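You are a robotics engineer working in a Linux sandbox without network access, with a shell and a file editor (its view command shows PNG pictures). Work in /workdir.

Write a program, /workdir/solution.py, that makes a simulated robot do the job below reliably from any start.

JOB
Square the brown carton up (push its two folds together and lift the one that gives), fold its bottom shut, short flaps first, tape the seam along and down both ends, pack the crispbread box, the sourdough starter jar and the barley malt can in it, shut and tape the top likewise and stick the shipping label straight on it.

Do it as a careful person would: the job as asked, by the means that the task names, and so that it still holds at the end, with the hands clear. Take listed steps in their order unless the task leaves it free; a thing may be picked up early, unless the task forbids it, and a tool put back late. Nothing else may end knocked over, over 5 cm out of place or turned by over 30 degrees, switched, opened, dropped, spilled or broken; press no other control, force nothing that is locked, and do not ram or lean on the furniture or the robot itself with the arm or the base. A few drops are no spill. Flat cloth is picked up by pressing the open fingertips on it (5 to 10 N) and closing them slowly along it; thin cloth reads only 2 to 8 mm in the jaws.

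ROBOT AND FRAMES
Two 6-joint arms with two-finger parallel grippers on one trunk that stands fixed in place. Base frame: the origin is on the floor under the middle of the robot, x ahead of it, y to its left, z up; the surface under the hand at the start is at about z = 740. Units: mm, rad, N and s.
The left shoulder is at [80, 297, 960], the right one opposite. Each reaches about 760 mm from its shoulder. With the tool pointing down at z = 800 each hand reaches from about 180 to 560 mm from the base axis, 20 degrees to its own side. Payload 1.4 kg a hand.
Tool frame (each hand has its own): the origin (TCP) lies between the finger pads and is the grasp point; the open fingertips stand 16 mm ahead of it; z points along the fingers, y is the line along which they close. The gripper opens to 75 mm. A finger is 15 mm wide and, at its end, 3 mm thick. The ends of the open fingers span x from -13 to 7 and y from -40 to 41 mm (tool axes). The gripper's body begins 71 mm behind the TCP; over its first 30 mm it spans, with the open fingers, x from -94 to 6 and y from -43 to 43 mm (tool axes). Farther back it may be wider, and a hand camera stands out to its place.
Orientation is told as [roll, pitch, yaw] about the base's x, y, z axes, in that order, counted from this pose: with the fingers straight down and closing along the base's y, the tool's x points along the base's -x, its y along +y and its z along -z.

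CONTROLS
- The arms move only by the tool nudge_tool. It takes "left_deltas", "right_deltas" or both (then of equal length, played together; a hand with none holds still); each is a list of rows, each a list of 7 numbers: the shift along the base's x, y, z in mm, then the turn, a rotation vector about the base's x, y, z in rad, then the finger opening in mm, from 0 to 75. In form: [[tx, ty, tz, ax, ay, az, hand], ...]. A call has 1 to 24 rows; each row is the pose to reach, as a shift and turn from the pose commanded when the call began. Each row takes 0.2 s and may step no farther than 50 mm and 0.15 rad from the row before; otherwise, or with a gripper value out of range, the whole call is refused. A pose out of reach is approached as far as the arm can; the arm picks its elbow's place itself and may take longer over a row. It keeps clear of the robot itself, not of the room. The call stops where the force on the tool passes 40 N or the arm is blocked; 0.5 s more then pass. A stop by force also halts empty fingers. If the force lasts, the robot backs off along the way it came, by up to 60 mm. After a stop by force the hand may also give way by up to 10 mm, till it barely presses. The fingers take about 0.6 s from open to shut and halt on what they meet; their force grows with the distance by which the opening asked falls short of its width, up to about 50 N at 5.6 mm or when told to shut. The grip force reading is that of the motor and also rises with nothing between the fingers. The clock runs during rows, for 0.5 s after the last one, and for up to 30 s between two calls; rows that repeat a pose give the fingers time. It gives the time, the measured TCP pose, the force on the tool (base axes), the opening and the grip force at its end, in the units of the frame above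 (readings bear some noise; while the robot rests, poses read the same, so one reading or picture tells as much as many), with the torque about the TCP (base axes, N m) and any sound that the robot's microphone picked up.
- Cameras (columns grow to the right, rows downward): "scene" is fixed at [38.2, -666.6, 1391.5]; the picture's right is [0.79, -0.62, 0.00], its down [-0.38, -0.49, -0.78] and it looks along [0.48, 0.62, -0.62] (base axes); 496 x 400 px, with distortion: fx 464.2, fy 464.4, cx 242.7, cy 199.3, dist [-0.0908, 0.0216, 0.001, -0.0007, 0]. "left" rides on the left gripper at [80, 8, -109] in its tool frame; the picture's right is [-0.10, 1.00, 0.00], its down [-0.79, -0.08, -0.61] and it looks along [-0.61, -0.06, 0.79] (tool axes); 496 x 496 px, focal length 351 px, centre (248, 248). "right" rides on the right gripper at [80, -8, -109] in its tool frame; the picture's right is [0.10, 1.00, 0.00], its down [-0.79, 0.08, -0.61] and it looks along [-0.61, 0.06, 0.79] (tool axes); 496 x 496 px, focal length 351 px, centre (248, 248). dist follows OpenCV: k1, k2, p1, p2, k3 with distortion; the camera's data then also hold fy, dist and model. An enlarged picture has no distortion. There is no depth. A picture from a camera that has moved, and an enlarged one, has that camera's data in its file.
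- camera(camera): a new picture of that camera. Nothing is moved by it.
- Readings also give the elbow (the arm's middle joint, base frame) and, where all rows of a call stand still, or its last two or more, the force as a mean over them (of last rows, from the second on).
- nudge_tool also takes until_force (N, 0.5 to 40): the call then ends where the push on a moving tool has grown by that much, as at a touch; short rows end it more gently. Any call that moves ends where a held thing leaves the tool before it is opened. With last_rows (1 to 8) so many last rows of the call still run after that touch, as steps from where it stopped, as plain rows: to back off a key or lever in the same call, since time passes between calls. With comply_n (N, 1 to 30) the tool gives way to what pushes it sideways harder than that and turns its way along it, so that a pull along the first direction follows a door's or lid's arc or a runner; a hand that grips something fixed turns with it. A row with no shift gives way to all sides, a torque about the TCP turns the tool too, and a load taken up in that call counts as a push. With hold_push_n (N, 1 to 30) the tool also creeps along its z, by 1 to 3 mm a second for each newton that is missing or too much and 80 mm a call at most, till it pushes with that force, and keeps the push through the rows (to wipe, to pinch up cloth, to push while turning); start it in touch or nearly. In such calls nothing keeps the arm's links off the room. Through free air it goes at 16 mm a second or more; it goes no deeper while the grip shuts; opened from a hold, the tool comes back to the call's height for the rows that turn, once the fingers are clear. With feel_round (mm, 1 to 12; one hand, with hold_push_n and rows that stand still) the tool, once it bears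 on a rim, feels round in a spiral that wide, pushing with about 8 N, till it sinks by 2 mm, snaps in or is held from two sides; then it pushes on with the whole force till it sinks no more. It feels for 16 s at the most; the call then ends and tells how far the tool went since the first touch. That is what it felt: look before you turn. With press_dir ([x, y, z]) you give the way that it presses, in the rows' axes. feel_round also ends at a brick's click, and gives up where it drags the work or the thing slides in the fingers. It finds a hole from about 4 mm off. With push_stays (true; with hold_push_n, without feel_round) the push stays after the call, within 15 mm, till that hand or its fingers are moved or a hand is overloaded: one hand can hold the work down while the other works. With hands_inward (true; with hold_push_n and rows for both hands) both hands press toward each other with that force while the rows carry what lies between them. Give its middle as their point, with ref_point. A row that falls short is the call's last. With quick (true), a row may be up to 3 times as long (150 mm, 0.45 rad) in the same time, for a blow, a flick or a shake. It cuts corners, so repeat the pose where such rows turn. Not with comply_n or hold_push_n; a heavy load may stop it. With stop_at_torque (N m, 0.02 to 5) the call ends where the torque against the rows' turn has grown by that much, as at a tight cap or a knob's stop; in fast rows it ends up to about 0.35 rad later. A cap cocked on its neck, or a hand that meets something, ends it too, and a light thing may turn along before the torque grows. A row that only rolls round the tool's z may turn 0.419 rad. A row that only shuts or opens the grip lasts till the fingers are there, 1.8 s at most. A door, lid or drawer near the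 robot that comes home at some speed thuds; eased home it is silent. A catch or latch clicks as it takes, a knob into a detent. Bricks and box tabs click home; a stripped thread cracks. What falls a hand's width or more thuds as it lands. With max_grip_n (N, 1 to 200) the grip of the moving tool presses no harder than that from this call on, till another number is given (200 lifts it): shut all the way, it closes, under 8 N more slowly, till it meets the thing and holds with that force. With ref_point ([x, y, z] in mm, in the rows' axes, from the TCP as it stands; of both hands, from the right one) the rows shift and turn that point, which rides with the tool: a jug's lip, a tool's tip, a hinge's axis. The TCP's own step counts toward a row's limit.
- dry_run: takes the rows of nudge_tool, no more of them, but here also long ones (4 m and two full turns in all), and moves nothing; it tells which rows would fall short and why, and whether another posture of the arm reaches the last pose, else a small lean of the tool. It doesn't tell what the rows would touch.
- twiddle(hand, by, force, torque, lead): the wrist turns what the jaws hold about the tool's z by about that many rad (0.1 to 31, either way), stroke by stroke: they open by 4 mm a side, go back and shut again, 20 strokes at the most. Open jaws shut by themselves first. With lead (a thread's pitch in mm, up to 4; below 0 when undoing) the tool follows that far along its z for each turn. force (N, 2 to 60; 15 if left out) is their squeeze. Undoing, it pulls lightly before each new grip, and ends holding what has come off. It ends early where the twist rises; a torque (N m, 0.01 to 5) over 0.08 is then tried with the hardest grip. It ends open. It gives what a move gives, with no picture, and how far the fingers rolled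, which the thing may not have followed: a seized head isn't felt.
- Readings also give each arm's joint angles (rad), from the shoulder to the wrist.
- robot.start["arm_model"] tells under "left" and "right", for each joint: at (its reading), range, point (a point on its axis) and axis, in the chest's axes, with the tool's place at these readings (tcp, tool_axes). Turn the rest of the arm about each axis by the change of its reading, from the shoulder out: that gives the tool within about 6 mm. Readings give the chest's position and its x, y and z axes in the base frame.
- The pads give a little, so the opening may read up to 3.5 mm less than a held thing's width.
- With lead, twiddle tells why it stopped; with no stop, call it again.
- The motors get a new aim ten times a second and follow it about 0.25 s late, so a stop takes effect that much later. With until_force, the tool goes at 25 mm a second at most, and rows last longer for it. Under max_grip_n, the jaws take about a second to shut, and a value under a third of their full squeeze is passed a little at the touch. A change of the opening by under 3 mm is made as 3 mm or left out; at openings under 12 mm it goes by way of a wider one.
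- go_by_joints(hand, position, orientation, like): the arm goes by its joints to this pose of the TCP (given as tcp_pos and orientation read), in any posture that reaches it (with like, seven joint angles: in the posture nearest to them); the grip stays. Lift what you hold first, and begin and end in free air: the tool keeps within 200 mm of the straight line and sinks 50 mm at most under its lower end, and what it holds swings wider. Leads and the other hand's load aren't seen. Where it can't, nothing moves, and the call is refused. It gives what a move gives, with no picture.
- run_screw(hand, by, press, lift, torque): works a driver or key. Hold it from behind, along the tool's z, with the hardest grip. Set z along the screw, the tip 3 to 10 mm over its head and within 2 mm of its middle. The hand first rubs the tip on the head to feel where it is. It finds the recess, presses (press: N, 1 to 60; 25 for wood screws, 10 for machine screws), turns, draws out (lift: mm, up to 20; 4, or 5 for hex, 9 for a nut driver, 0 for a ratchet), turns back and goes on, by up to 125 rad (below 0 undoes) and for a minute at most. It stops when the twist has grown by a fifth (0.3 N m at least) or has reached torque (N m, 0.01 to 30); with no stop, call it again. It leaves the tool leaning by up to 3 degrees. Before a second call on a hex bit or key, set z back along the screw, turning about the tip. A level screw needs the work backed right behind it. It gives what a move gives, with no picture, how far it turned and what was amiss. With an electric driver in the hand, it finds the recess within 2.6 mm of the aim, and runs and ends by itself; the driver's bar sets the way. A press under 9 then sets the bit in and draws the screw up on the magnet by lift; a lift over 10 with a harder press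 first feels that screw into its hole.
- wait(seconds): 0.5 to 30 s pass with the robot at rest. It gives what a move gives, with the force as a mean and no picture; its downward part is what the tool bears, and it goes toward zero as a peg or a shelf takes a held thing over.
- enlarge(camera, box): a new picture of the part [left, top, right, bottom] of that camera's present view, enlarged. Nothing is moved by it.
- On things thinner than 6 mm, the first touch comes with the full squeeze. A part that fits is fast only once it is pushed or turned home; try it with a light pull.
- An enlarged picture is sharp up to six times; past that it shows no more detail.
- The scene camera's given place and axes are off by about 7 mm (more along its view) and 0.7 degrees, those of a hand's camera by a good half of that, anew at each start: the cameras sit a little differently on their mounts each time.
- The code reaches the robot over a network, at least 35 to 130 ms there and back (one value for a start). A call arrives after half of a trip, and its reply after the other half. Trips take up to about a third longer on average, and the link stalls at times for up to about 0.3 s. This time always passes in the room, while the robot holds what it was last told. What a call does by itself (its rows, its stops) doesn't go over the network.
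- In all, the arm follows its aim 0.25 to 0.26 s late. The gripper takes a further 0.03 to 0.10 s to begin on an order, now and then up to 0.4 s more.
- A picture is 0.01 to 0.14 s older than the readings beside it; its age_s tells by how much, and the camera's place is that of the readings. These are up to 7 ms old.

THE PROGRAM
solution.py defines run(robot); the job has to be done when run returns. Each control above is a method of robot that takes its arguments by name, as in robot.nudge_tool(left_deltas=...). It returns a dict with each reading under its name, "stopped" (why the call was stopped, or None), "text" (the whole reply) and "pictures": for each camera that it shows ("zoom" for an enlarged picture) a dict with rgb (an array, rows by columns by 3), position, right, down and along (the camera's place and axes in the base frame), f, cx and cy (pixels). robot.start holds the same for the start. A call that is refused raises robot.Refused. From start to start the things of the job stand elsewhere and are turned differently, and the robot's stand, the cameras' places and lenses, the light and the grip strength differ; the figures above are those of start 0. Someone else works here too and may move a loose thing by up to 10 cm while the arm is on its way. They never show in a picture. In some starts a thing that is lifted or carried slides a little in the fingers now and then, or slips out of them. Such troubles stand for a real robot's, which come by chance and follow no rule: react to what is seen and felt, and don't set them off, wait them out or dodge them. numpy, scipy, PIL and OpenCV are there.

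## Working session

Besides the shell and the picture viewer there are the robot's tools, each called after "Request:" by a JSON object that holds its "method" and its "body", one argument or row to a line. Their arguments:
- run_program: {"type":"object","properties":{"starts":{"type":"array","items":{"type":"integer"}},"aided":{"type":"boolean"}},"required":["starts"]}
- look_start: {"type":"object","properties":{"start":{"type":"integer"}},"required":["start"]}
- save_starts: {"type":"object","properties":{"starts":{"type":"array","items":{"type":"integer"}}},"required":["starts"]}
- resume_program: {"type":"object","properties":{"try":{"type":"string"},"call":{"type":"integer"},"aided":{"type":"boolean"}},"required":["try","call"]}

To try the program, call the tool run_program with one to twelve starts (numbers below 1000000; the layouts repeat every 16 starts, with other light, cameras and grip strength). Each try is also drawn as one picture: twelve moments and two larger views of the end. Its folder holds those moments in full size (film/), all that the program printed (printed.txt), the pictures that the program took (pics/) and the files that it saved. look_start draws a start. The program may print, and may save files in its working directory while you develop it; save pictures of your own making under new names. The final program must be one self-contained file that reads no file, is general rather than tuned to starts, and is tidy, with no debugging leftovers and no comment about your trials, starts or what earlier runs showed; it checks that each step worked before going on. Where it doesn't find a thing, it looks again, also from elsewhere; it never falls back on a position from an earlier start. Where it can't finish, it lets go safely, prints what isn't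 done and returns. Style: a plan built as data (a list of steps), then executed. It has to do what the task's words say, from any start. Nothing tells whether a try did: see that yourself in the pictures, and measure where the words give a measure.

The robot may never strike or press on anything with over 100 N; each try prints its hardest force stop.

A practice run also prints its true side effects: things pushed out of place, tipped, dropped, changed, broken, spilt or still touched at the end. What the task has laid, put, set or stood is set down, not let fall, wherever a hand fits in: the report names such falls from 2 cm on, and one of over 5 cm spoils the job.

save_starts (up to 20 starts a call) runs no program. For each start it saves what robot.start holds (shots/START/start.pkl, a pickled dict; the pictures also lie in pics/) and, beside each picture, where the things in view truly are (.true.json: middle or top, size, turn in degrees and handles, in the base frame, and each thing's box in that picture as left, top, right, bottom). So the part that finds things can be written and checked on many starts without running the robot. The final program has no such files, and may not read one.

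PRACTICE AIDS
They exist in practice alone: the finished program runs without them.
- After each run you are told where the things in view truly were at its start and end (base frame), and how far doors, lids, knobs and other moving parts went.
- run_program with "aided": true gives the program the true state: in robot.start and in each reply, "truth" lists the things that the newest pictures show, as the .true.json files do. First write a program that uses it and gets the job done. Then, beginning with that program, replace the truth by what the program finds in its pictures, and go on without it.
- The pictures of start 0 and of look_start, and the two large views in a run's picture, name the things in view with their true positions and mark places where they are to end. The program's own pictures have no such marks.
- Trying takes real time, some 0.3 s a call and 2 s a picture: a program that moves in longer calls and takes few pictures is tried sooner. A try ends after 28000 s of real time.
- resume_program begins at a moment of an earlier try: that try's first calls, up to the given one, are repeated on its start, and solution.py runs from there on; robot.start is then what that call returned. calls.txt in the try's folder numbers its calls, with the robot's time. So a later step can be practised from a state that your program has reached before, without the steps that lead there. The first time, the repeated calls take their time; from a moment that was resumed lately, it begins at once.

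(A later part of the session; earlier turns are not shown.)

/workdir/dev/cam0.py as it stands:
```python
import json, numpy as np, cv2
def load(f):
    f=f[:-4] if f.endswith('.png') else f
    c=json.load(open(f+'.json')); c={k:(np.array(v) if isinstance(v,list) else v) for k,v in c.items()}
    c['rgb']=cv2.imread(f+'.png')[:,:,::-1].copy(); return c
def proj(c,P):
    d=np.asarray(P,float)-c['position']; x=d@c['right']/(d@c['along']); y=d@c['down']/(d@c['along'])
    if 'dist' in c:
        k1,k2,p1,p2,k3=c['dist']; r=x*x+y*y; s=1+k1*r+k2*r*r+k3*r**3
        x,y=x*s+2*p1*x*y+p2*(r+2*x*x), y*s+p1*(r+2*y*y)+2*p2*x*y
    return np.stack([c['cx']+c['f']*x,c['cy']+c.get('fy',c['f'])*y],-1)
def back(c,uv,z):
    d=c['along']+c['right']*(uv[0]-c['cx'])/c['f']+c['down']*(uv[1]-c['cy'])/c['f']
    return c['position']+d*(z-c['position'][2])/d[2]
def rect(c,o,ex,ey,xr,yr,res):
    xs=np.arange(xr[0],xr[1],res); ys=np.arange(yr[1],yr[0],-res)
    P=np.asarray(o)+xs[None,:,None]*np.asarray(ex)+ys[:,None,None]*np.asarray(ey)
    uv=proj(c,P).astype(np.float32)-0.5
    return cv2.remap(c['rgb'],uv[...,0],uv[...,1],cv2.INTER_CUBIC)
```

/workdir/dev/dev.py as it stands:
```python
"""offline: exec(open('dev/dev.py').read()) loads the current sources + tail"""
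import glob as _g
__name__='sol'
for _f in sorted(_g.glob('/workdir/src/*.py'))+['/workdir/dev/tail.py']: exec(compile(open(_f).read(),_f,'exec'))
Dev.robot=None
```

```bash
cd /workdir; cat src/70*.py src/75*.py src/80*.py src/90*.py
```

```text
# ---------------------------------------------------------------- squaring the carton up

def leaning(hand, point, yaw, side, lean=8):
    """Tool axes that lean forward as far as it takes to reach a point with the fingertips."""
    while lean < 45 and joints_for(hand, placed(point, down(yaw, lean, side)))[1] < 0.25:
        lean += 4
    return down(yaw, lean, side)


def lies_ready(carton, site):
    return abs(wrap(carton.pose.yaw + 90)) < 7 and norm((carton.pose.p - site)[:2]) < 18


def flat_shift(carton, site):
    """Stages in which two fingertips take the flat carton by opposite edges toward the site, and its track."""
    askew = wrap(carton.pose.yaw + 90)
    if abs(askew) <= 45:
        across, angle = -185 * X, -askew
    else:
        across = max((125.6 * Y, -125.6 * Y, 185 * X, -185 * X), key=lambda v: (carton.pose.R @ unit(v))[1])
        slant = wrap(bearing(carton.pose.R @ across) - 90)
        angle = float(np.clip(math.copysign(36, askew) - askew, -54 - slant, 54 - slant))
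    toward_robot = np.cross(Z, unit(across)) * np.clip(carton.pose.p[0] - 440, 0, 38)
    there = Pose(level(site, carton.pose.p[2]), carton.pose.R)
    poses = [carton.pose, carton.pose.toward(there, 0.5), there] + [there.turned(Z, angle * k / 4) for k in range(1, 5)]

    def stage(pose, out, height, force, pace):
        ways = {}
        for hand, s in SIDE.items():
            inward = -s * pose.R @ unit(across)
            point = level(pose(s * across + toward_robot) - (2.5 + out) * inward, TABLE + 2 + height)
            R = leaning(hand, point, 0.6 * wrap(bearing(pose.R @ across) - 90), -12 * s)
            ways[hand] = Way(placed(point, R), 0, force * inward, pace=pace)
        return ways

    return [stage(poses[0], 14, 50, 0, 30), stage(poses[0], 14, 12, 0, 15), stage(poses[0], 12, 0, 0, 5),
            *[stage(pose, 0, 0, 5, 5 if pose is poses[0] else 9) for pose in poses],
            stage(poses[-1], 10, 2, 0, 5), stage(poses[-1], 16, 60, 0, 15)], [carton.moved(pose) for pose in poses]


def approach(bench, plan):
    """Brings the hands to the first stage of a plan made for the carton, and makes sure that it is still there."""
    for _ in range(4):
        carton = bench.carton
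        stages = plan(carton)
        bench.go(stages[0])
        if bench.look(carton, [hand for hand in stages[0] if hand not in bench.held]).pose.gap_to(carton.pose)[0] < 10:
            return plan(bench.carton)
    raise Trouble('the carton does not stay put')


def lay_ready(bench):
    """Slides the flat carton to the site, with a fold toward each hand."""
    for _ in range(6):
        if lies_ready(bench.inspect(), bench.flat_site):
            return
        stages = approach(bench, lambda carton: flat_shift(carton, bench.flat_site)[0])
        bench.arms.run(*stages[:2])
        bench.arms.settle(*HANDS)
        bench.arms.run(*stages[2:])
        bench.put(flat_shift(bench.carton, bench.flat_site)[1][-1])
    raise Trouble('the flat carton does not come round')


HOOK_GAP = 40.0
LOWER_TIP, UPPER_TIP = TIP - HOOK_GAP / 2 * Y, TIP + HOOK_GAP / 2 * Y


def squaring(carton, height=9.5):
    """Stages: the left fingertips stop one fold, the right ones push the other at that height, lift it and bend it over."""
    along, middle = heading(carton.pose.yaw), level(carton.pose.p, TABLE)
    axes = {'left': down(carton.pose.yaw + 90, 8, -30), 'right': down(carton.pose.yaw + 90, 8, 30)}

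    def stop(out, above, force=0.0, pace=5):
        push = force * along - (1.5 * Z if force else 0)
        return Way(placed(middle - (186 + out) * along + above * Z, axes['left']), 0, push, pace=pace)

    def prise(out, above, force=0.0, pace=4, rest=0):
        point = middle + (185 + out) * along + (height + above) * Z
        return Way(placed(point, axes['right'], LOWER_TIP), HOOK_GAP, -force * along, LOWER_TIP, pace, rest)

    def bend(fold, push=0.0, seat=0.0, above=0.0, pace=6, rest=0):
        wall = cos(fold) * along + sin(fold) * Z
        point = middle + 38 * along + WIDE * wall + (CARD + 2 + above) * Z
        return Way(placed(point, axes['right'], LOWER_TIP), HOOK_GAP, -push * along - seat * wall, LOWER_TIP, pace, rest)

    stages = [{'left': stop(10, 50), 'right': prise(16, 40)}, {'left': stop(8, 14, pace=15), 'right': prise(14, 10, pace=15)},
              {'left': stop(7, 7), 'right': prise(10, 0, rest=1)}, {'left': stop(2, 2), 'right': prise(3, 0)},
              {'left': stop(0, 2, 6), 'right': prise(0, 0, 6, rest=2)},
              {'left': stop(0, 2, 22), 'right': prise(0, 0, 22, rest=1)},
              {'left': stop(0, 2, 22), 'right': prise(-4, 25, 22, 3)},
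              {'left': stop(0, 2, 18), 'right': prise(-11, 48, 18, 4, rest=1)}]
    stages += [{'left': stop(0, 2, push + seat * cos(fold)), 'right': bend(fold, push, seat)}
               for fold, push, seat in ((35, 6, 7), (48, 5, 6), (60, 4.5, 6), (75, 4, 6), (90, 4, 6), (102, 4, 7))]
    stages += [{'left': stop(25, 20, pace=10)}, {'left': stop(70, 90, pace=30)}, {'left': stop(90, 170, pace=30)}]
    stages += [{'right': bend(fold, 5.5, 7, rest=3 * (fold > 135))} for fold in (114, 126, 137)]
    stages += [{'right': bend(fold, 0.5, 3, pace=5)} for fold in (125, 112, 100, 88)]
    stages += [{'right': bend(87, above=above, pace=pace)} for above, pace in ((10, 4), (50, 20))]
    return stages


def square_up(bench):
    arms, height = bench.arms, 9.5

    def span():
        return norm(arms.tip('left') - arms.pose('right')(LOWER_TIP))

    for _ in range(5):
        stages = approach(bench, lambda carton: squaring(carton, height))
        flat = bench.carton
        arms.run(*stages[1:3])
        arms.settle('right')
        arms.run(*stages[3:5])
        if span() < 362:
            height -= 2
        else:
            arms.run(stages[5])
            pushed = span()
            arms.run(*stages[6:8])
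            if span() < pushed - 2:
                break
            height += 1.5
        arms.run(*stages[4:2:-1], stages[1])
    else:
        raise Trouble('the carton does not open')
    arms.run(*stages[8:])
    tube = bench.inspect(flat.posed(flat.pose.shifted(-WIDE / 2 * flat.pose.R[:, 0]), 90).doubting(fold=15))
    if abs(tube.fold - 90) > 10:
        raise Trouble('the carton is not square')


# ---------------------------------------------------------------- turning it over and round

SEAM = 32.0


def tumbling(carton, axis, angle, offset, goal):
    """Stages that tip the carton over by that angle, away from the robot, and the carton after them.

    Closed fingertips press the two walls across `axis`, at `offset` along the carton's y, and it swings between them.
    """
    half, depth = (LONG / 2 + CARD, WIDE / 2 + CARD) if axis[0] else (WIDE / 2 + CARD, LONG / 2 + CARD)
    across = 90 + wrap(bearing(carton.pose.R @ axis) - 90, 180)
    landed = carton.posed(Pose(goal, carton.pose.turned(heading(across), angle).turned(Z, 90 - across).R))
    start, end = carton.pose(offset * Y), landed.pose(offset * Y)
    pivot = level(end - depth * X, TABLE)
    high = TABLE + norm(end - pivot) + 20

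    def stage(point, line, lean, squeeze=0.0, weight=0.0, out=0.0, pace=12):
        return {hand: Way(placed(point + s * (half + out) * heading(line), down(line - 90, lean, -35 * s)), 0,
                          -s * squeeze * heading(line) - weight * Z, pace=pace) for hand, s in SIDE.items()}

    def arc(tilt):
        return pivot + turn(Y, -tilt) @ (end - pivot)

    stages = [stage(start + 15 * Z, across, 42, out=32), stage(start, across, 42, out=12), stage(start, across, 42, 5, pace=4)]
    if angle == 90:
        stages += [stage(start + 50 * Z, across, 30, 5), stage(level(start, high), across, 8, 5)]
    else:
        stages += [stage(level(start, high), across, 42, 5), stage(level(arc(25), high), 90, 42, 5)]
    stages += [stage(level(arc(25), high), 90, -6, squeeze) for squeeze in (5, 3.5)]
    stages += [stage(arc(tilt) + tilt / 4 * Z, 90, -6, 4.5, 1.5 * (tilt == 0), pace=6) for tilt in (25, 16, 8, 0)]
    return stages + [stage(end, 90, -6, out=8, pace=4), stage(end + 5 * Z, 90, -6, out=35)], landed


def tumble(bench, axis, angle, offset):
    """Tips the carton over in the air and sets it down on the table."""
    goal = level(vec(max(455.0, bench.edge + (100 if axis[0] else 135)), 0), TABLE)
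    stages = approach(bench, lambda carton: tumbling(carton, axis, angle, offset, goal)[0])
    bench.arms.run(*stages[1:])
    bench.inspect(tumbling(bench.carton, axis, angle, offset, goal)[1].doubting(fold=5))


def swivelling(carton, goal, hand, wall, shift, yaw, lean):
    """Stages in which a hand takes a standing long flap by its edge and slides the carton to the goal pose."""
    hinge = carton.hinge(carton.upper_end, wall)
    grip = Pose(hinge((0, shift, FLAP - 12)), down(bearing(hinge.R[:, 1]) + yaw, lean))
    poses = [carton.pose.toward(goal, share) * carton.pose.inv() * grip for share in (0.25, 0.5, 0.75, 1)]
    ways = [Way(backed_off(grip), 50), Way(grip, 50, pace=12, rest=1), Way(grip, 0, rest=3)]
    ways += [Way(pose.shifted(2 * Z), 0, pace=12) for pose in poses]
    return [{hand: way} for way in ways + [Way(poses[-1], 0, rest=1), Way(poses[-1], 50, rest=2), Way(backed_off(poses[-1]), 50)]]


def swivel(bench, seam):
    """Brings the standing carton to the site, with its long walls on the bearing `seam`."""
    arms = bench.arms

    def goal(carton):
        return Pose(level(bench.site + 40 * cos(seam) * Y, carton.pose.p[2]),
                    turn(Z, wrap(seam - carton.pose.yaw, 180)) @ carton.pose.R)

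    for _ in range(4):
        carton = bench.carton
        shift, angle = carton.pose.gap_to(goal(carton))
        if shift < 20 and angle < 0.09:
            return
        hand, *hold = max(itertools.product(HANDS, (0, 2), (-70, -35, 0, 35, 70), (0, 180), (15, 28, 42)), key=lambda choice: min(
            40.0, bench.ease(swivelling(carton, goal(carton), *choice), ['carton'])) - 0.03 * abs(choice[2]))
        bench.go({OTHER[hand]: HOME[OTHER[hand]]})
        stages = approach(bench, lambda carton: swivelling(carton, goal(carton), hand, *hold))
        arms.run(*stages[1:], letting_go=True, max_grip_n=25)
        bench.inspect(bench.carton.moved(goal(bench.carton)).doubting(fold=5))
    raise Trouble('the carton does not come round')


# ---------------------------------------------------------------- folding the flaps

# How far a flap is folded in, how far from its hinge it is pushed, and how hard.
LONG_FOLD = ((3, 66, 3), (15, 65, 5.5), (30, 63, 6), (45, 60, 6.5), (60, 56, 7.5), (75, 52, 9), (91, 50, 13))
SHORT_FOLD = ((10, 58, 3), (30, 57, 4), (50, 56, 5), (70, 55, 5.5), (90, 55, 6), (107, 55, 6.5))
LONG_REST, SHORT_REST = 49.0, 95.0


def on_flap(hinge, R, fold, radius, force=0.0, out=0.0, gap=0, local=TIP, pace=8, rest=0):
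    """The Way that has a fingertip on the outside of a flap, or `out` from it."""
    outward = vec(-cos(fold), 0, sin(fold))
    point = hinge(radius * vec(sin(fold), 0, cos(fold)) + (CARD / 2 + 3 + out) * outward)
    return Way(placed(point, R, local), gap, -force * hinge.R @ outward, local, pace, rest)


def pinching(carton, wall, yaw):
    """Ways in which one finger folds a short flap in, the jaws press it back against its wall, and they leave it."""
    hinge = carton.hinge(carton.upper_end, wall)
    yaw += wrap(bearing(hinge.R[:, 1]) - yaw, 180)
    hinge, R = hinge.shifted(-25 * heading(yaw)), down(yaw, 10)
    inner = np.sign(R[:, 1] @ hinge.R[:, 0]) * Y

    def way(fold, radius=55, force=0.0, gap=62, lean=10, **more):
        return on_flap(hinge, down(yaw, lean), fold, radius, force, gap=gap, local=TIP + (gap / 2 + 1.5) * inner, **more)

    folding = [way(0, 100, out=20, lean=20), way(0, 60, out=12, pace=15)] + [way(*station) for station in SHORT_FOLD]
    pressing = [way(124, force=7), way(140, force=4, gap=50), way(155, force=2, gap=38), way(167, gap=26),
                Way(placed(hinge((3.5, 0, -52)), R), 0, pace=8, rest=3)]
    leaving = [way(167, gap=26, rest=1), way(155, gap=38), way(140, gap=50), way(124), way(100), way(90, out=90, lean=20, pace=25)]
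    return folding, pressing, leaving


def together(**ways):
    """Stages out of a list of Ways for each hand."""
    return [dict(zip(ways, stage)) for stage in zip(*ways.values())]


def with_flaps(carton, angle, walls):
    twin = carton.posed().doubting()
    twin.flaps[carton.upper_end, list(walls)] = angle
    return twin


def fold_short_flaps(bench):
    """Both hands crease the short flaps so far that they stay down."""
    arms = bench.arms

    def stages(carton, part):
        return together(**{hand: pinching(carton, carton.facing(s * Y), 0)[part] for hand, s in SIDE.items()})

    arms.run(*approach(bench, lambda carton: stages(carton, 0))[1:])
    arms.run(*stages(bench.carton, 1), letting_go=True, max_grip_n=20)
    print('pinched', [arms.opening(hand) for hand in HANDS])
    arms.run(*stages(bench.carton, 2), letting_go=True)
    bench.inspect(with_flaps(bench.carton, SHORT_REST, (1, 3)).doubting(fold=5))


def on_long_flap(carton, hand, fold, radius, force=0.0, side=None, **more):
    """The Way that has a closed fingertip on the long flap of the hand's own side."""
    hinge = carton.hinge(carton.upper_end, carton.facing(SIDE[hand] * heading(SEAM + 90)))
    side = np.interp(fold, (45, 90), (8, 25)) if side is None else side
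    return on_flap(hinge, down(SEAM, 27, -SIDE[hand] * side), fold, radius, force, **more)


def long_folding(carton, hand):
    """Ways that fold that flap down."""
    return [on_long_flap(carton, hand, 0, 75, out=25), on_long_flap(carton, hand, 0, 66, out=8, pace=12),
            *[on_long_flap(carton, hand, *station) for station in LONG_FOLD]]


def fold_second_long_flap(bench):
    """The right fingertip keeps its flap and the carton down while the left one folds; then both leave."""
    carton = bench.carton
    pushes = long_folding(carton, 'left')
    pin = on_long_flap(carton, 'right', 91, 50, 16)
    pins = [Way(pin.pose, 0, pin.force - 0.5 * level(push.force, 0)) for push in pushes]
    bench.arms.run(*together(left=pushes, right=pins)[1:])
    bench.arms.run(*[{hand: on_long_flap(carton, hand, fold, radius, force, 25, out=out) for hand in HANDS}
                     for fold, radius, force, out in ((88, 50, 6, 0), (70, 50, 3, 0), (55, 52, 0, 0), (45, 55, 0, 10), (35, 65, 0, 40))])
    carton = with_flaps(carton, LONG_REST, (0, 2))
    bench.inspect(carton.doubting(fold=3, flaps=[(carton.upper_end, wall) for wall in (0, 2)]))


def fold_long_flaps(bench):
    """One after the other; for the first, the left fingertip backs the carton low on its own flap."""
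    def stages(carton):
        stops = [on_long_flap(carton, 'left', 0, 75, 0, 33, out=25), on_long_flap(carton, 'left', 0, 30, 0, 33, out=8, pace=12)]
        stops += [on_long_flap(carton, 'left', 2, 30, force * cos(fold), 33) for fold, _, force in LONG_FOLD]
        return together(left=stops, right=long_folding(carton, 'right'))

    bench.arms.run(*approach(bench, stages)[1:], {'left': on_long_flap(bench.carton, 'left', 0, 35, 0, 33, out=12)})
    fold_second_long_flap(bench)


# ---------------------------------------------------------------- the tape gun

GUN_GRIP = {'right': Pose((-105, HANDLE_Y, 2), tool_axes(vec(sin(35), 0, -cos(35)), -X)),
            'left': Pose((-50, HANDLE_Y, 0), tool_axes(vec(sin(10), 0, cos(10)), X))}
HANDOVER = placed(vec(420, -140, 1110), turn(Y, 45) @ turn(X, 90), vec(-75, HANDLE_Y, 0))


def hand_over(bench, giver):
    """The other hand takes the gun by its handle from the opposite side."""
    arms, taker = bench.arms, OTHER[giver]
    bench.go({giver: HANDOVER * bench.held[giver].pose.inv()}, pace=25)
    bench.go({taker: Way(backed_off(HANDOVER * GUN_GRIP[taker], 70), 60)})
    gun = bench.look_in_hand(giver, HANDS)
    grip = arms.pose(giver) * gun.pose * GUN_GRIP[taker]
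    arms.run({taker: Way(backed_off(grip, 35), pace=15)}, {taker: Way(grip, pace=10, rest=1)})
    arms.settle(taker)
    arms.grip(taker, 0, max_grip_n=GUN.squeeze)
    if abs(arms.opening(taker) + 1.5 - GUN.width) > 7:
        arms.grip(taker, 60)
        arms.run({taker: Way(backed_off(grip, 70), pace=15)})
        raise Trouble('the fingers have missed the tape gun')
    bench.hold(taker, gun, arms.pose(taker).inv() * arms.pose(giver) * gun.pose)
    bench.release(giver)
    arms.run({hand: Way(arms.aim(hand)) for hand in HANDS}, {giver: Way(arms.aim(giver), 60, rest=2)}, letting_go=True)
    arms.run({giver: Way(backed_off(arms.aim(giver), 70), pace=15)})
    bench.look_in_hand(taker, HANDS)


def fetch_gun(bench):
    """The right hand picks the gun up and gives it to the left one."""
    bench.go({'left': HOME['left']})
    take(bench, 'right', bench.things[GUN.name], GUN_GRIP['right'], 60)
    bench.lift('right', 25)
    bench.look_in_hand('right', ['right'])
    hand_over(bench, 'right')


def put_gun_back(bench):
    hand_over(bench, 'left')
    bench.go({'left': HOME['left']})
    bench.go({'right': bench.gun_home.shifted(30 * Z) * bench.held['right'].pose.inv()}, pace=25)
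    bench.go({'right': bench.gun_home.shifted(30 * Z) * bench.look_in_hand('right', ['right']).pose.inv()})
    set_down(bench, 'right', bench.gun_home, 60)
    bench.look(bench.things[GUN.name], ['right'])


# The roller's middle is that far from the lid's middle when it is on an end wall, and that high when it is on the lid.
ON_END, ON_LID, TAIL = LONG / 2 + CARD + 12, 12.0, 62.0
GUN_TILT = ((-100, -20, 60, 100, ON_END, ON_END + 45), (-84, -96, -115, -127, -135, -122))


class Stroke:
    """Runs the gun's roller up the far end, along the seam and down the near end, in the lid's axes.

    The arm gives so much that a hard-pressed roller would shoot round the edges, so it eases off there.
    """

    def __init__(self, bench):
        self.arms, self.lid, self.gun = bench.arms, bench.carton.lid(), bench.held['left'].pose

    def way(self, along, height, forward=0.0, downward=0.0, pace=8):
        R = self.lid.R @ turn(Y, -np.interp(along, *GUN_TILT)) @ turn(X, -90)
        return Way(placed(self.lid((along, 0, height)), R, ROLLER) * self.gun.inv(), None,
                   self.lid.R @ vec(forward, 0, -downward), self.gun(ROLLER), pace)

    def roll(self, *stations):
        """Takes the roller through the stations and tells how far along and how high it then is."""
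        self.arms.run(*[{'left': self.way(*station)} for station in stations])
        return self.lid.inv()((self.arms.pose('left') * self.gun)(ROLLER))[::2]

    def begin(self):
        along, _ = self.roll((-ON_END - 14, -TAIL, 0, 0, 15), (-ON_END - 3, -TAIL, 0, 0, 4), (-ON_END, -TAIL, 5.5))
        if abs(along + ON_END) > 20:
            raise Trouble('the roller does not find the far end')
        self.lid = self.lid * Pose((along + ON_END) * X)
        self.roll((-ON_END, -20, 5.5), (-ON_END, -10, 4))
        for height in range(2, 30, 4):
            along, _ = self.roll((4 - ON_END, height, 3.5, 1, 4))
            if along > 7 - ON_END:
                break
        else:
            raise Trouble('the roller does not come over the far edge')
        along, _ = self.roll((max(along, 12 - ON_END), ON_LID, 1.5, 5, 4))
        self.roll((max(along, -95), ON_LID, 0, 7), (-95, ON_LID, 0, 8), (-60, ON_LID, 0.8, 7), (-28, ON_LID, 0.8, 7))

    def finish(self):
        self.roll((103, ON_LID, 0.8, 5.5))
        for beyond in range(3, 25, 3):
            along, height = self.roll((ON_END + beyond, -14, 0, 0, 4))
            if along > ON_END:
                break
        else:
            raise Trouble('the roller does not come over the near edge')
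        self.roll((ON_END + 4, min(height, -17), 0, 0, 4), (ON_END, min(height, -17), -5.5), (ON_END, -TAIL, -5.5))
        self.roll((ON_END + 15, -TAIL), (ON_END + 40, 0, 0, 0, 15), (ON_END + 45, 75, 0, 0, 15))


def straddling(carton, height, gap, force=0.0, pace=5):
    """The Way that has the right hand's open fingertips on both long flaps."""
    lid = carton.lid()
    return {'right': Way(placed(lid((66, 0, height + 2)), down(lid.yaw + 180, 40)), gap, -force * Z, pace=pace)}


def pinning(carton, height, force=0.0, pace=10):
    """The Way that has the right hand's closed fingertips on the lid, beside the tape."""
    lid = carton.lid()
    return {'right': Way(placed(lid((-5, 58, height + 2)), down(lid.yaw + 158, 20, 40)), 0, -force * Z, pace=pace)}


def tape(bench):
    """The right hand keeps the flaps shut, and later the carton still, while the left one lays the tape."""
    arms = bench.arms
    approach(bench, lambda carton: [{**straddling(carton, 75, 66), 'left': Stroke(bench).way(-ON_END - 25, 50)}])
    bench.look_in_hand('left', ['right'])
    carton, stroke = bench.carton, Stroke(bench)
    arms.run(*[straddling(carton, *station) for station in ((42, 66, 0, 12), (25, 62, 8), (8, 54, 14), (0, 50, 22))])
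    bench.put(with_flaps(carton, 90, range(4)))
    stroke.begin()
    arms.run(straddling(carton, 0, 50), straddling(carton, 40, 50, pace=15))
    bench.go({'right': Way(HOME['right'], 0)})
    stroke.roll(*[(along, ON_LID, 0.8, 7) for along in (20, 60, 92)])
    bench.go(pinning(carton, 40))
    arms.run(pinning(carton, 6), pinning(carton, 0, 18, 4))
    stroke.finish()
    arms.run(pinning(carton, 0), pinning(carton, 40))
    bench.go({'right': HOME['right']})


# ---------------------------------------------------------------- the plan

PLAN = [
    ('find the things', survey, {}),
    ('clear a place for the carton', clear_place, {}),
    ('lay the carton ready', lay_ready, {}),
    ('square the carton up', square_up, {}),
    ('stand it bottom up', tumble, dict(axis=X, angle=90, offset=-38)),
    ('fold the short bottom flaps', fold_short_flaps, {}),
    ('turn it for the tape gun', swivel, dict(seam=SEAM)),
    ('fold the long bottom flaps', fold_long_flaps, {}),
    ('fetch the tape gun', fetch_gun, {}),
    ('tape the bottom', tape, {}),
    ('put the tape gun back', put_gun_back, {}),
    ('stand the carton upright', tumble, dict(axis=Z, angle=180, offset=45)),
    ('turn it for packing', swivel, dict(seam=SEAM)),
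]
```

```bash
cd /workdir; cat dev/tail.py dev/exp.py dev/chk.py
```

```text
# ================================================================ DEV ONLY
import pickle, sys, time, glob, os, traceback
np.set_printoptions(precision=1, suppress=True, linewidth=170)
sys.modules.setdefault(__name__, sys.modules.get(__name__) or type(sys)(__name__))
class Dev:
    n = 0; truth = {}; seen = set(); log = []; t0 = time.time(); arms = None
def f1(v): return '[' + ' '.join('%.1f' % x for x in np.ravel(v)) + ']'
def note(r):
    Dev.seen = set()
    for t in r.get('truth') or []:
        k = t['name'].replace('brown carton ', ''); Dev.truth[k] = t; Dev.seen.add(k)
_call = Arms.call
def call(self, control, **kw):
    Dev.arms = self
    r = _call(self, control, **kw); Dev.n += 1; note(r)
    for l in r['text'].split('\n'):
        if control not in ('camera', 'enlarge') and l.strip() and not l.startswith(('clock', 'left_', 'right_', 'chest', 'right joints allow', 'left joints allow', 'truth', 'stops so')): print(f'  [{Dev.n}] >>', l[:170])
    return r
Arms.call = call
_rows = Arms.rows_for
def rows_for(self, steps):
    for h in HANDS:
        rooms = [joints_for(h, s[h].pose) for s in steps if h in s]
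        if rooms and min(r for _, r in rooms) < 0.0: q, r = min(rooms, key=lambda a: a[1]); print(f'  !! {h} room {r:.2f} q', ' '.join('%.2f' % x for x in q))
    return _rows(self, steps)
Arms.rows_for = rows_for
class Pick(pickle.Pickler):
    def reducer_override(self, o):
        return NotImplemented
    def persistent_id(self, o):
        if isinstance(o, type) and o.__name__ in globals() and globals()[o.__name__] is o and o.__module__ == __name__: return o.__name__
        if Dev.arms is not None and o is Dev.arms.robot: return 'ROBOT'
class Unpick(pickle.Unpickler):
    def persistent_load(self, k): return Dev.robot if k == 'ROBOT' else globals()[k]
def dump(o, path):
    with open(path, 'wb') as f: Pick(f).dump(o)
def undump(path):
    return Unpick(open(path, 'rb')).load()
def view_state(self):
    d = dict(self.__dict__); d['maps'] = {}; d['rgb'] = np.round(self.rgb - 4).clip(0, 255).astype(np.uint8); return d
def view_set(self, d):
    self.__dict__.update(d); self.rgb = self.rgb.astype(np.float32) + 4
View.__getstate__ = view_state; View.__setstate__ = view_set
def show(tag='', hands=HANDS):
    a = Dev.arms
    for h in hands:
        m = a.pose(h); g = a.aim(h)
        print(f"[{Dev.n}] {tag} {h[0]} tip={f1(m(TIP))} e={f1(m.p - g.p)} eR={f1(np.degrees(rotvec(m.R @ g.R.T)))} F={f1(a.force(h))} gap={a.opening(h)}")
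def true_carton():
    t = Dev.truth; k = [k for k in ('back wall', 'left wall', 'right wall') if k in Dev.seen]
    if not k: return None
    ey = -unit(t[k[0]]['axis']); ex = None
    for f, sg in (('back bottom flap', 1), ('front bottom flap', -1), ('back top flap', -1), ('front top flap', 1)):
        if f in Dev.seen: ex = sg * unit(t[f]['axis'])
    if ex is None: return None
    ex = unit(ex - ey * (ex @ ey)); R = np.column_stack([ex, ey, np.cross(ex, ey)])
    a = t[k[0]]['now'] if k[0] != 'back wall' else 180 - t[k[0]]['now']
    off = {'back wall': vec(75 * cos(a), 0, 75 * sin(a) + 1.75), 'left wall': vec(-110 - 1.75 * sin(a), 0, 1.75 * cos(a)), 'right wall': vec(110 + 1.75 * sin(a), 0, -1.75 * cos(a))}[k[0]]
    return Pose(vec(*t[k[0]]['centre']) - R @ off, R), a
def box(tag=''):
    t = Dev.truth; T = true_carton()
    s = ' '.join(f"{''.join(w[0] for w in k.split())}={t[k]['now']:.0f}{'' if k in Dev.seen else '?'}" for k in sorted(t) if 'now' in t[k] and 'flap' in k and abs(t[k]['now']) > 3)
    print(f"[{Dev.n}] {tag} true", (f"{f1(T[0].p)} ex{(T[0].R[:,0]*100).round().astype(int)} ey{(T[0].R[:,1]*100).round().astype(int)} yaw {T[0].yaw:.1f} fold {T[1]:.0f}" if T else '-'), s)
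def true_of(name):
    for k, t in Dev.truth.items():
        if name in k and 'goal' not in k and 'centre' in t: return f"{t['centre']} y{t.get('yaw')} t{t.get('tilt')}{'' if k in Dev.seen else '(old)'}"
def draw(thing, views, errors):
    out = []
    for v in views:
        im = np.ascontiguousarray((v.rgb - 4).clip(0, 255).astype(np.uint8)); e = v.eye(errors)
        for th in (thing if isinstance(thing, list) else [thing]):
            o = Outline(v, e, th.parts(), 4.0)
            for p in o.uv:
                if 0 <= p[0] < im.shape[1] and 0 <= p[1] < im.shape[0]: cv2.circle(im, (int(p[0]), int(p[1])), 1, (0, 255, 0), -1)
        s = 496 / max(im.shape[:2]); im = cv2.resize(im, None, fx=s, fy=s); c = np.zeros((496, 496, 3), np.uint8); c[:im.shape[0], :im.shape[1]] = im[:496, :496]; out.append(c)
    return out
def sheet(ims, path='/workdir/tmp/a.png', cols=4, scale=1.0):
    cols = min(cols, len(ims)); ims = ims + [0 * ims[0]] * (-len(ims) % cols)
    W = np.vstack([np.hstack(ims[i:i + cols]) for i in range(0, len(ims), cols)])
    cv2.imwrite(path, cv2.resize(W, None, fx=scale, fy=scale, interpolation=cv2.INTER_AREA)[:, :, ::-1])
def begin(robot):
    sys.stdout = open('log.txt', 'w', buffering=1); Dev.robot = robot; Dev.t0 = time.time(); note(robot.start)
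Dev.split = False; Dev.sheets = True; Dev.mock = False
def truth_line(th):
    if th.name == 'carton':
        T = true_carton(); s = f"carton {f1(th.pose.p)} yaw {th.pose.yaw:.1f} fold {th.fold:.0f} flaps {th.flaps.round().astype(int).tolist()}"
        if T: s += f" | err {f1(th.pose.p - T[0].p)} {np.degrees(th.pose.gap_to(T[0])[1]):.1f}deg fold {T[1]:.0f} " + ' '.join(f"{''.join(w[0] for w in k.split()[:2])}={t['now']:.0f}{'' if k in Dev.seen else '?'}" for k, t in sorted(Dev.truth.items()) if 'now' in t and 'flap' in k and abs(t['now']) > 3)
        return s
    k = {'tape gun': 'red tape gun', 'label feeder': 'shipping label'}.get(th.name, th.name); t = Dev.truth.get(k)
    return f"{th.name} {f1(th.pose.p)} yaw {th.pose.yaw:.1f}" + (f" | err {f1(th.pose.p - t['centre'])} yaw {t.get('yaw')} tilt {t.get('tilt')}{'' if k in Dev.seen else ' (old)'}" if t else '')
_measure = Bench.measure
def measure(self, thing, views, *a, **k):
    r = _measure(self, thing, views, *a, **k)
    print(f'[{Dev.n}] see', (truth_line(r) + f' m={r.match:.2f} moved {r.pose.gap_to(thing.pose)[0]:.0f}') if r else f'{thing.name} NOT FOUND; expected ' + truth_line(thing))
    if Dev.sheets: sheet(draw(r or thing, views, self.arms.errors), f'see{Dev.n:03d}.jpg', scale=0.8)
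    return r
Bench.measure = measure
_lih = Bench.look_in_hand
def look_in_hand(self, hand, cameras):
    before = self.held[hand].pose; fit = self.eyes.fit; got = []
    def spy(thing, views, *a, **k): r = fit(thing, views, *a, **k); got.extend([r, thing, views]); return r
    self.eyes.fit = spy
    try: r = _lih(self, hand, cameras)
    finally: del self.eyes.fit
    w = r.moved(self.arms.pose(hand) * r.pose)
    print(f'[{Dev.n}] in {hand}', truth_line(w), 'my tilt %.1f' % np.degrees(np.arccos(w.pose.R[2, 2])), 'grip at', f1(r.pose.inv().p), 'change', f1(r.pose.p - before.p), f1(np.degrees(rotvec(r.pose.R @ before.R.T))), 'm=%.2f doubt %s' % (got[0].match, f1(got[0].doubt)) if got[0] else 'NOT FOUND', 'gap', self.arms.opening(hand))
    if Dev.sheets: sheet(draw(w, got[2], self.arms.errors), f'see{Dev.n:03d}.jpg', scale=0.8)
    return r
Bench.look_in_hand = look_in_hand
_run = Arms.run
def run_stages(self, *stages, **k):
    contact = any(norm(w.force) > 0 for s in stages for w in s.values())
    if Dev.split and contact and len(stages) > 1:
        for s in stages: _run(self, s, **k); show('', list(s)); box(true_of('tape gun') if 'left' in s and self.load['left'].weight > 4 else '')
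    else:
        try: _run(self, *stages, **k)
        finally:
            if not Dev.mock and (contact or Dev.split or len(stages) < 4): show('', [h for h in HANDS if any(h in s for s in stages)])
Arms.run = run_stages
def refresh(bench):
    for proto in (GUN, FEEDER, *GOODS):
        for th in [*bench.things.values(), *bench.held.values(), *bench.packed.values()]:
            if th.name == proto.name: th.__dict__.update(proto.__dict__, pose=th.pose)
def dev_plan(robot, resume=None, stop=99, plan=None):
    begin(robot); first = 0
    if resume:
        first = resume[1]; bench, Dev.n, Dev.truth = undump(glob.glob(f'/workdir/runs/{resume[0]}*/step{first}.pkl')[0]); Dev.arms = bench.arms
        refresh(bench)
    else: bench = Bench(robot); Dev.arms = bench.arms
    plan = plan or PLAN
    for k in range(first, min(stop, len(plan)) + 1):
        bench.arms.reply = {a: b for a, b in bench.arms.reply.items() if a != 'pictures'}
        dump((bench, Dev.n, Dev.truth), f'step{k}.pkl')
        print(f"== step {k} after call {Dev.n} clock {bench.arms.reply['clock']} real {time.time() - Dev.t0:.0f}", plan[k][0] if k < len(plan) else 'END')
        if k == min(stop, len(plan)): break
        try: plan[k][1](bench, **plan[k][2])
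        except Exception: print(traceback.format_exc()[-900:]); break
        if k == 0:
            print('edge', bench.edge, 'ends', f1(bench.ends))
            for th in bench.things.values(): print('  ', truth_line(th), 'm=%.2f' % th.match)
    return bench
def run(robot):
    def fix(b): b.put(with_flaps(b.carton, 90, range(4))); Dev.split = True
    def unsplit(b): Dev.split = False
    b = dev_plan(robot, resume=('061_start4',11), plan=PLAN[:11] + [('fix', fix, {}), PLAN[11], ('', unsplit, {})] + PLAN[12:])
"""offline helpers: fake bench and stage checks"""
exec(open('/workdir/dev/dev.py').read())
class FakeRobot:
    start = pickle.load(open('/workdir/shots/4/start.pkl', 'rb'))
def fake(edge=300):
    b = Bench(FakeRobot()); b.edge = edge; b.ends = (-450, 450); b.site = vec(450, 0, TABLE); return b
def upside(psi, x=450, y=0, flaps=None):
    c = Carton().posed(Pose((x, y, 866), turn(Z, psi) @ np.column_stack([X, -Z, Y])), 90)
    if flaps is not None: c.flaps[BOTTOM] = flaps
    return c
def upright(psi, x=450, y=0, flaps=None):
    c = Carton(); c.flaps[BOTTOM] = 90
    if flaps is not None: c.flaps[TOP] = flaps
    return c.posed(Pose((x, y, 794), turn(Z, psi) @ np.column_stack([X, Z, -Y])), 90)
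def parts(b, hand, way, carton=None, other=None):
    q, room = joints_for(hand, way.pose); gap = way.gap if way.gap is not None else b.arms.gap[hand]
    on = b.arms.on_tool(hand, gap); m, r = arm_balls(hand, q, on); n = len(on)
    keep = np.ones(len(r), bool); keep[[0, 1, 6, 7]] = False
    c = min(off_block(m[keep], r[keep], *k) for k in carton.blocks()) if carton else 99
    room_b = min(off_block(m, r, *k) for k in b.blocks(['carton']))
    body = min(min(off_block(m[:n], r[:n], *k) for k in BODY), off_balls(m[:n], r[:n], m[n:n + 7], r[n:n + 7]))
    arm = 99 if other is None else off_balls(m, r, *arm_balls(OTHER[hand], joints_for(OTHER[hand], other.pose)[0], b.arms.on_tool(OTHER[hand], other.gap or 0)))
    return room, c, room_b, body, arm, q
def check(b, stages, cartons=None):
    last = {}
    for i, s in enumerate(stages):
        last.update(s); c = cartons[i] if isinstance(cartons, list) else cartons; out = []
        for h, w in s.items():
            p = parts(b, h, w, c, last.get(OTHER[h])); out.append('%s %s room %.2f box %.0f env %.0f body %.0f arm %.0f' % (h[0], w.pose(TIP).round().astype(int), *p[:5]))
        print(i, ' | '.join(out))
def scores(b, hand, poses, carton, gap=0, blocks=None):
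    """vectorised: room, box, env, body for many poses"""
    qr = [joints_for(hand, p) for p in poses]; q = np.array([a for a, _ in qr]); room = np.array([r for _, r in qr])
    on = b.arms.on_tool(hand, gap); m, r = arm_balls(hand, q, on); n = len(on)
    keep = np.ones(len(r), bool); keep[[0, 6]] = False
    box = np.min([off_block(m[:, keep], r[keep], *k) for k in carton.blocks()], 0) if carton else 99 + 0 * room
    env = np.min([off_block(m, r, *k) for k in b.blocks(['carton'])], 0)
    body = np.minimum(np.min([off_block(m[:, :n], r[:n], *k) for k in BODY], 0), off_balls(m[:, :n], r[:n], m[:, n:n + 7], r[n:n + 7]))
    return np.column_stack([room, box, env, body])
def best_axes(b, hand, stations, grid, gap=0, local=TIP, top=5, wb=3.0):
    """stations: (point, rotation applied to R0, carton)"""
    Rs = [down(*g) for g in grid]; S = None
    for point, Q, c in stations:
        s = scores(b, hand, [placed(point, Q @ R, local) for R in Rs], c, gap); S = s if S is None else np.minimum(S, s)
    val = np.min([S[:, 0] * 100, S[:, 1] * wb + 10, S[:, 2], S[:, 3] - 10], 0)
    return [(round(val[i]), tuple(grid[i]), S[i].round(2).tolist()) for i in np.argsort(-val)[:top]]
def state(run, k):
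    Dev.robot = FakeRobot()
    b, Dev.n, Dev.truth = undump(glob.glob(f'/workdir/runs/{run}*/step{k}.pkl')[0]); refresh(b); return b
```

```bash
cd /workdir; ls runs | tail -5; ls runs/062_start4 runs/062_start4/film; cat runs/062_start4/printed.txt | tail -30; ls tmp
```

```text
058_start4
059_start4
060_start4
061_start4
062_start4
runs/062_start4:
calls.txt
film
film.png
log.txt
pics
printed.txt
see230.jpg
see246.jpg
see251.jpg
see257.jpg
solution.py
step11.pkl
step12.pkl
step13.pkl
step14.pkl
step15.pkl

runs/062_start4/film:
00_347s.png
01_368s.png
02_368s.png
03_387s.png
04_387s.png
05_409s.png
06_409s.png
07_432s.png
08_432s.png
09_457s.png
10_457s.png
11_457s.png
006_start4.png
006_start9.png
a.png
all_scene.png
b.png
cal.pkl
cal4.pkl
fr2.py
lay.png
lf.py
mock
ov.py
r1.py
s0.png
sw.py
t.py
t1.py
t2.py
t3.py
top.py
```

View /workdir/start0/pics/000_scene.png

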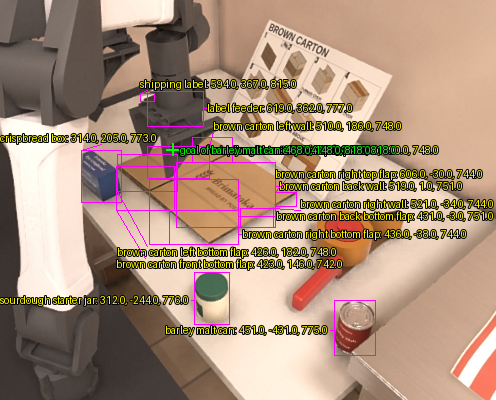

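View /workdir/runs/062_start4/see257.jpg

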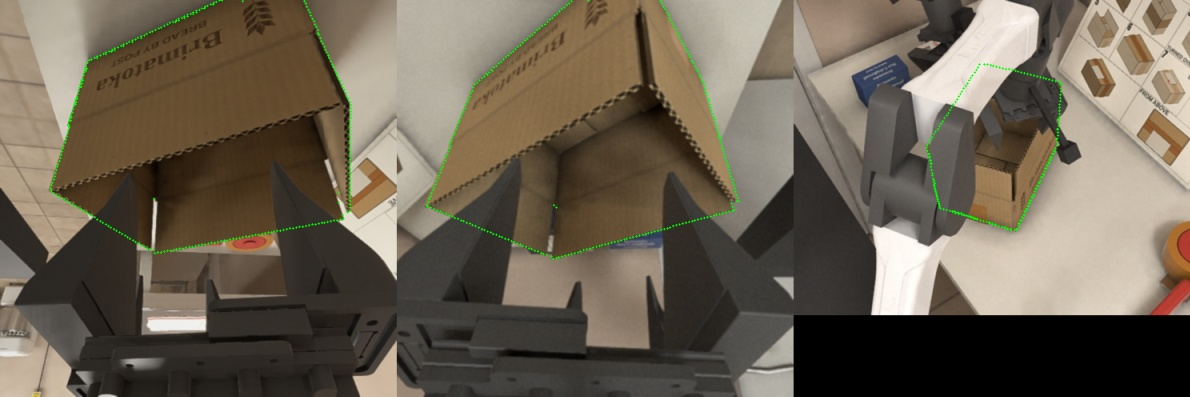

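```bash
cd /workdir; W=200 dev/l 062 | grep -v '^\[[0-9]*\]  [lr] tip' | tail -20; cat tmp/top.py | head -60; python3 - <<'E'
import json
t=json.load(open('/workdir/start0/pics/000_scene.true.json')) if __import__('os').path.exists('/workdir/start0/pics/000_scene.true.json') else json.load(open(__import__('glob').glob('/workdir/shots/0/pics/*scene*.true.json')[0]))
for x in (t if isinstance(t,list) else t.get('things',t)):
    if 'carton' not in x['name'] or 'goal' in x['name']: print(x)
E
```

```text
== step 12 after call 225 clock 398.5 real 0 stand the carton upright
[230] see carton [448.5 33.2 865.7] yaw -150.1 fold 87 flaps [[90, 90, 90, 90], [0, 0, 0, 0]] | err [0.7 -2.0 -0.3] 0.0deg fold 87 bb=90 fb=90 lb=91 rb=91 m=0.90 moved 2
[231]  true [447.7 35.2 866.0] ex[-87 -50   0] ey[   0    0 -100] yaw -150.1 fold 87 bbf=90 fbf=90 lbf=91 rbf=91
[232]  true [449.7 36.2 866.0] ex[-87 -50   0] ey[   0    0 -100] yaw -150.1 fold 87 bbf=90 fbf=90 lbf=91 rbf=91
[233]  true [448.7 36.2 950.4] ex[-87 -50   1] ey[  -1    0 -100] yaw -150.1 fold 87 bbf=90 fbf=90 lbf=91 rbf=91
[234]  true [403.6 1.7 948.9] ex[-100   -1    3] ey[  -3    0 -100] yaw -179.4 fold 87 bbf=90 fbf=90 lbf=91 rbf=91
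[235]  true [443.6 1.7 892.4] ex[17 -1 99] ey[-99   0  17] yaw -3.4 fold 87 bbf=90 fbf=90 lbf=91 rbf=90
[236]  true [390.8 -0.4 853.5] ex[97  2 25] ey[-25   3  97] yaw 1.2 fold 87 bbf=90 fbf=90 lbf=91 rbf=90
[237]  true [393.0 -0.4 825.3] ex[95  2 30] ey[-30   3  95] yaw 1.2 fold 87 bbf=90 fbf=90 lbf=90 rbf=90
[238]  true [404.3 -0.4 812.1] ex[99  1 16] ey[-16   3  99] yaw 0.6 fold 87 bbf=90 fbf=90 lbf=90 rbf=90
[239]  true [413.7 0.7 799.3] ex[100   0   5] ey[ -5   2 100] yaw 0.0 fold 87 bbf=90 fbf=90 lbf=90 rbf=90
[240]  true [422.4 1.7 792.0] ex[100  -1   0] ey[  0   0 100] yaw -0.6 fold 87 bbf=90 fbf=90 lbf=90 rbf=90
[241]  true [422.4 1.7 792.0] ex[100  -1   0] ey[  0   0 100] yaw -0.6 fold 87 bbf=90 fbf=90 lbf=90 rbf=90
[242]  true [422.4 1.7 792.0] ex[100  -1   0] ey[  0   0 100] yaw -0.6 fold 87 bbf=90 fbf=90 lbf=90 rbf=90
[246] see carton [423.4 0.6 792.5] yaw -0.6 fold 87 flaps [[90, 90, 90, 90], [0, 0, 0, 0]] | err [1.0 -1.1 0.5] 0.0deg fold 87 bb=90 fb=90 lb=90 rb=90 m=0.94 moved 32
== step 13 after call 246 clock 431.7 real 59 
== step 14 after call 246 clock 431.7 real 59 turn it for packing
[251] see carton [422.6 -0.5 792.5] yaw -0.6 fold 88 flaps [[90, 90, 90, 90], [0, 0, 0, 0]] | err [0.2 -2.2 0.5] 0.1deg fold 87 bb=90? fb=90 lb=90 rb=90 m=0.87 moved 1
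[257] see carton [450.5 33.9 792.5] yaw 32.2 fold 88 flaps [[90, 90, 90, 90], [0, 0, 0, 0]] | err [0.9 -1.4 0.5] 0.2deg fold 87 bb=90 fb=90 lb=90 rb=90 m=0.90 moved 0
== step 15 after call 257 clock 457.0 real 94 END
import sys; sys.path.insert(0,'/workdir/dev')
from cam0 import *
res=3.2; ims=[]
for s in range(16):
    c=load(f'/workdir/shots/{s}/pics/000_scene')
    im=rect(c,(0,0,740),(0,-1,0),(1,0,0),(-640,640),(120,900),res).copy()
    for x in range(200,901,100): cv2.line(im,(0,int((900-x)/res)),(400,int((900-x)/res)),(0,90,255) if x in(400,) else (90,200,200),1) if x%200==0 else None
    for y in range(-600,601,200): cv2.line(im,(int((640-y)/res),0),(int((640-y)/res),400),(0,90,255) if y==0 else (90,200,200),1)
    cv2.putText(im,str(s),(5,18),0,0.6,(255,0,0),2); ims.append(im)
W=np.vstack([np.hstack(ims[i:i+4]) for i in range(0,16,4)]); cv2.imwrite('/workdir/tmp/a.png',W[:,:,::-1]); print(W.shape)
{'name': 'crispbread box', 'centre': [314.0, 205.0, 773.0], 'size': [110.0, 48.0, 66.0], 'yaw': -85.0, 'tilt': 0, 'foot_top_z': [740.0, 806.0], 'box': [81, 150, 121, 202]}
{'name': 'sourdough starter jar', 'centre': [312.0, -244.0, 776.0], 'size': [54.0, 54.0, 72.0], 'yaw': -141.0, 'tilt': 0, 'foot_top_z': [740.0, 812.0], 'box': [194, 272, 229, 324]}
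{'name': 'barley malt can', 'centre': [451.0, -431.0, 775.0], 'size': [52.0, 52.0, 70.0], 'yaw': -88.0, 'tilt': 0, 'foot_top_z': [740.0, 810.0], 'box': [334, 300, 375, 355]}
{'name': 'shipping label', 'centre': [594.0, 367.0, 815.0], 'size': [76.0, 114.0, 0.0], 'yaw': -102.0, 'tilt': 0, 'foot_top_z': [814.0, 816.0], 'box': [140, 93, 154, 101]}
{'name': 'label feeder', 'centre': [619.0, 362.0, 777.0], 'size': [120.0, 118.0, 75.0], 'yaw': -102.0, 'tilt': 0, 'foot_top_z': [740.0, 815.0], 'box': [147, 91, 203, 126]}
```

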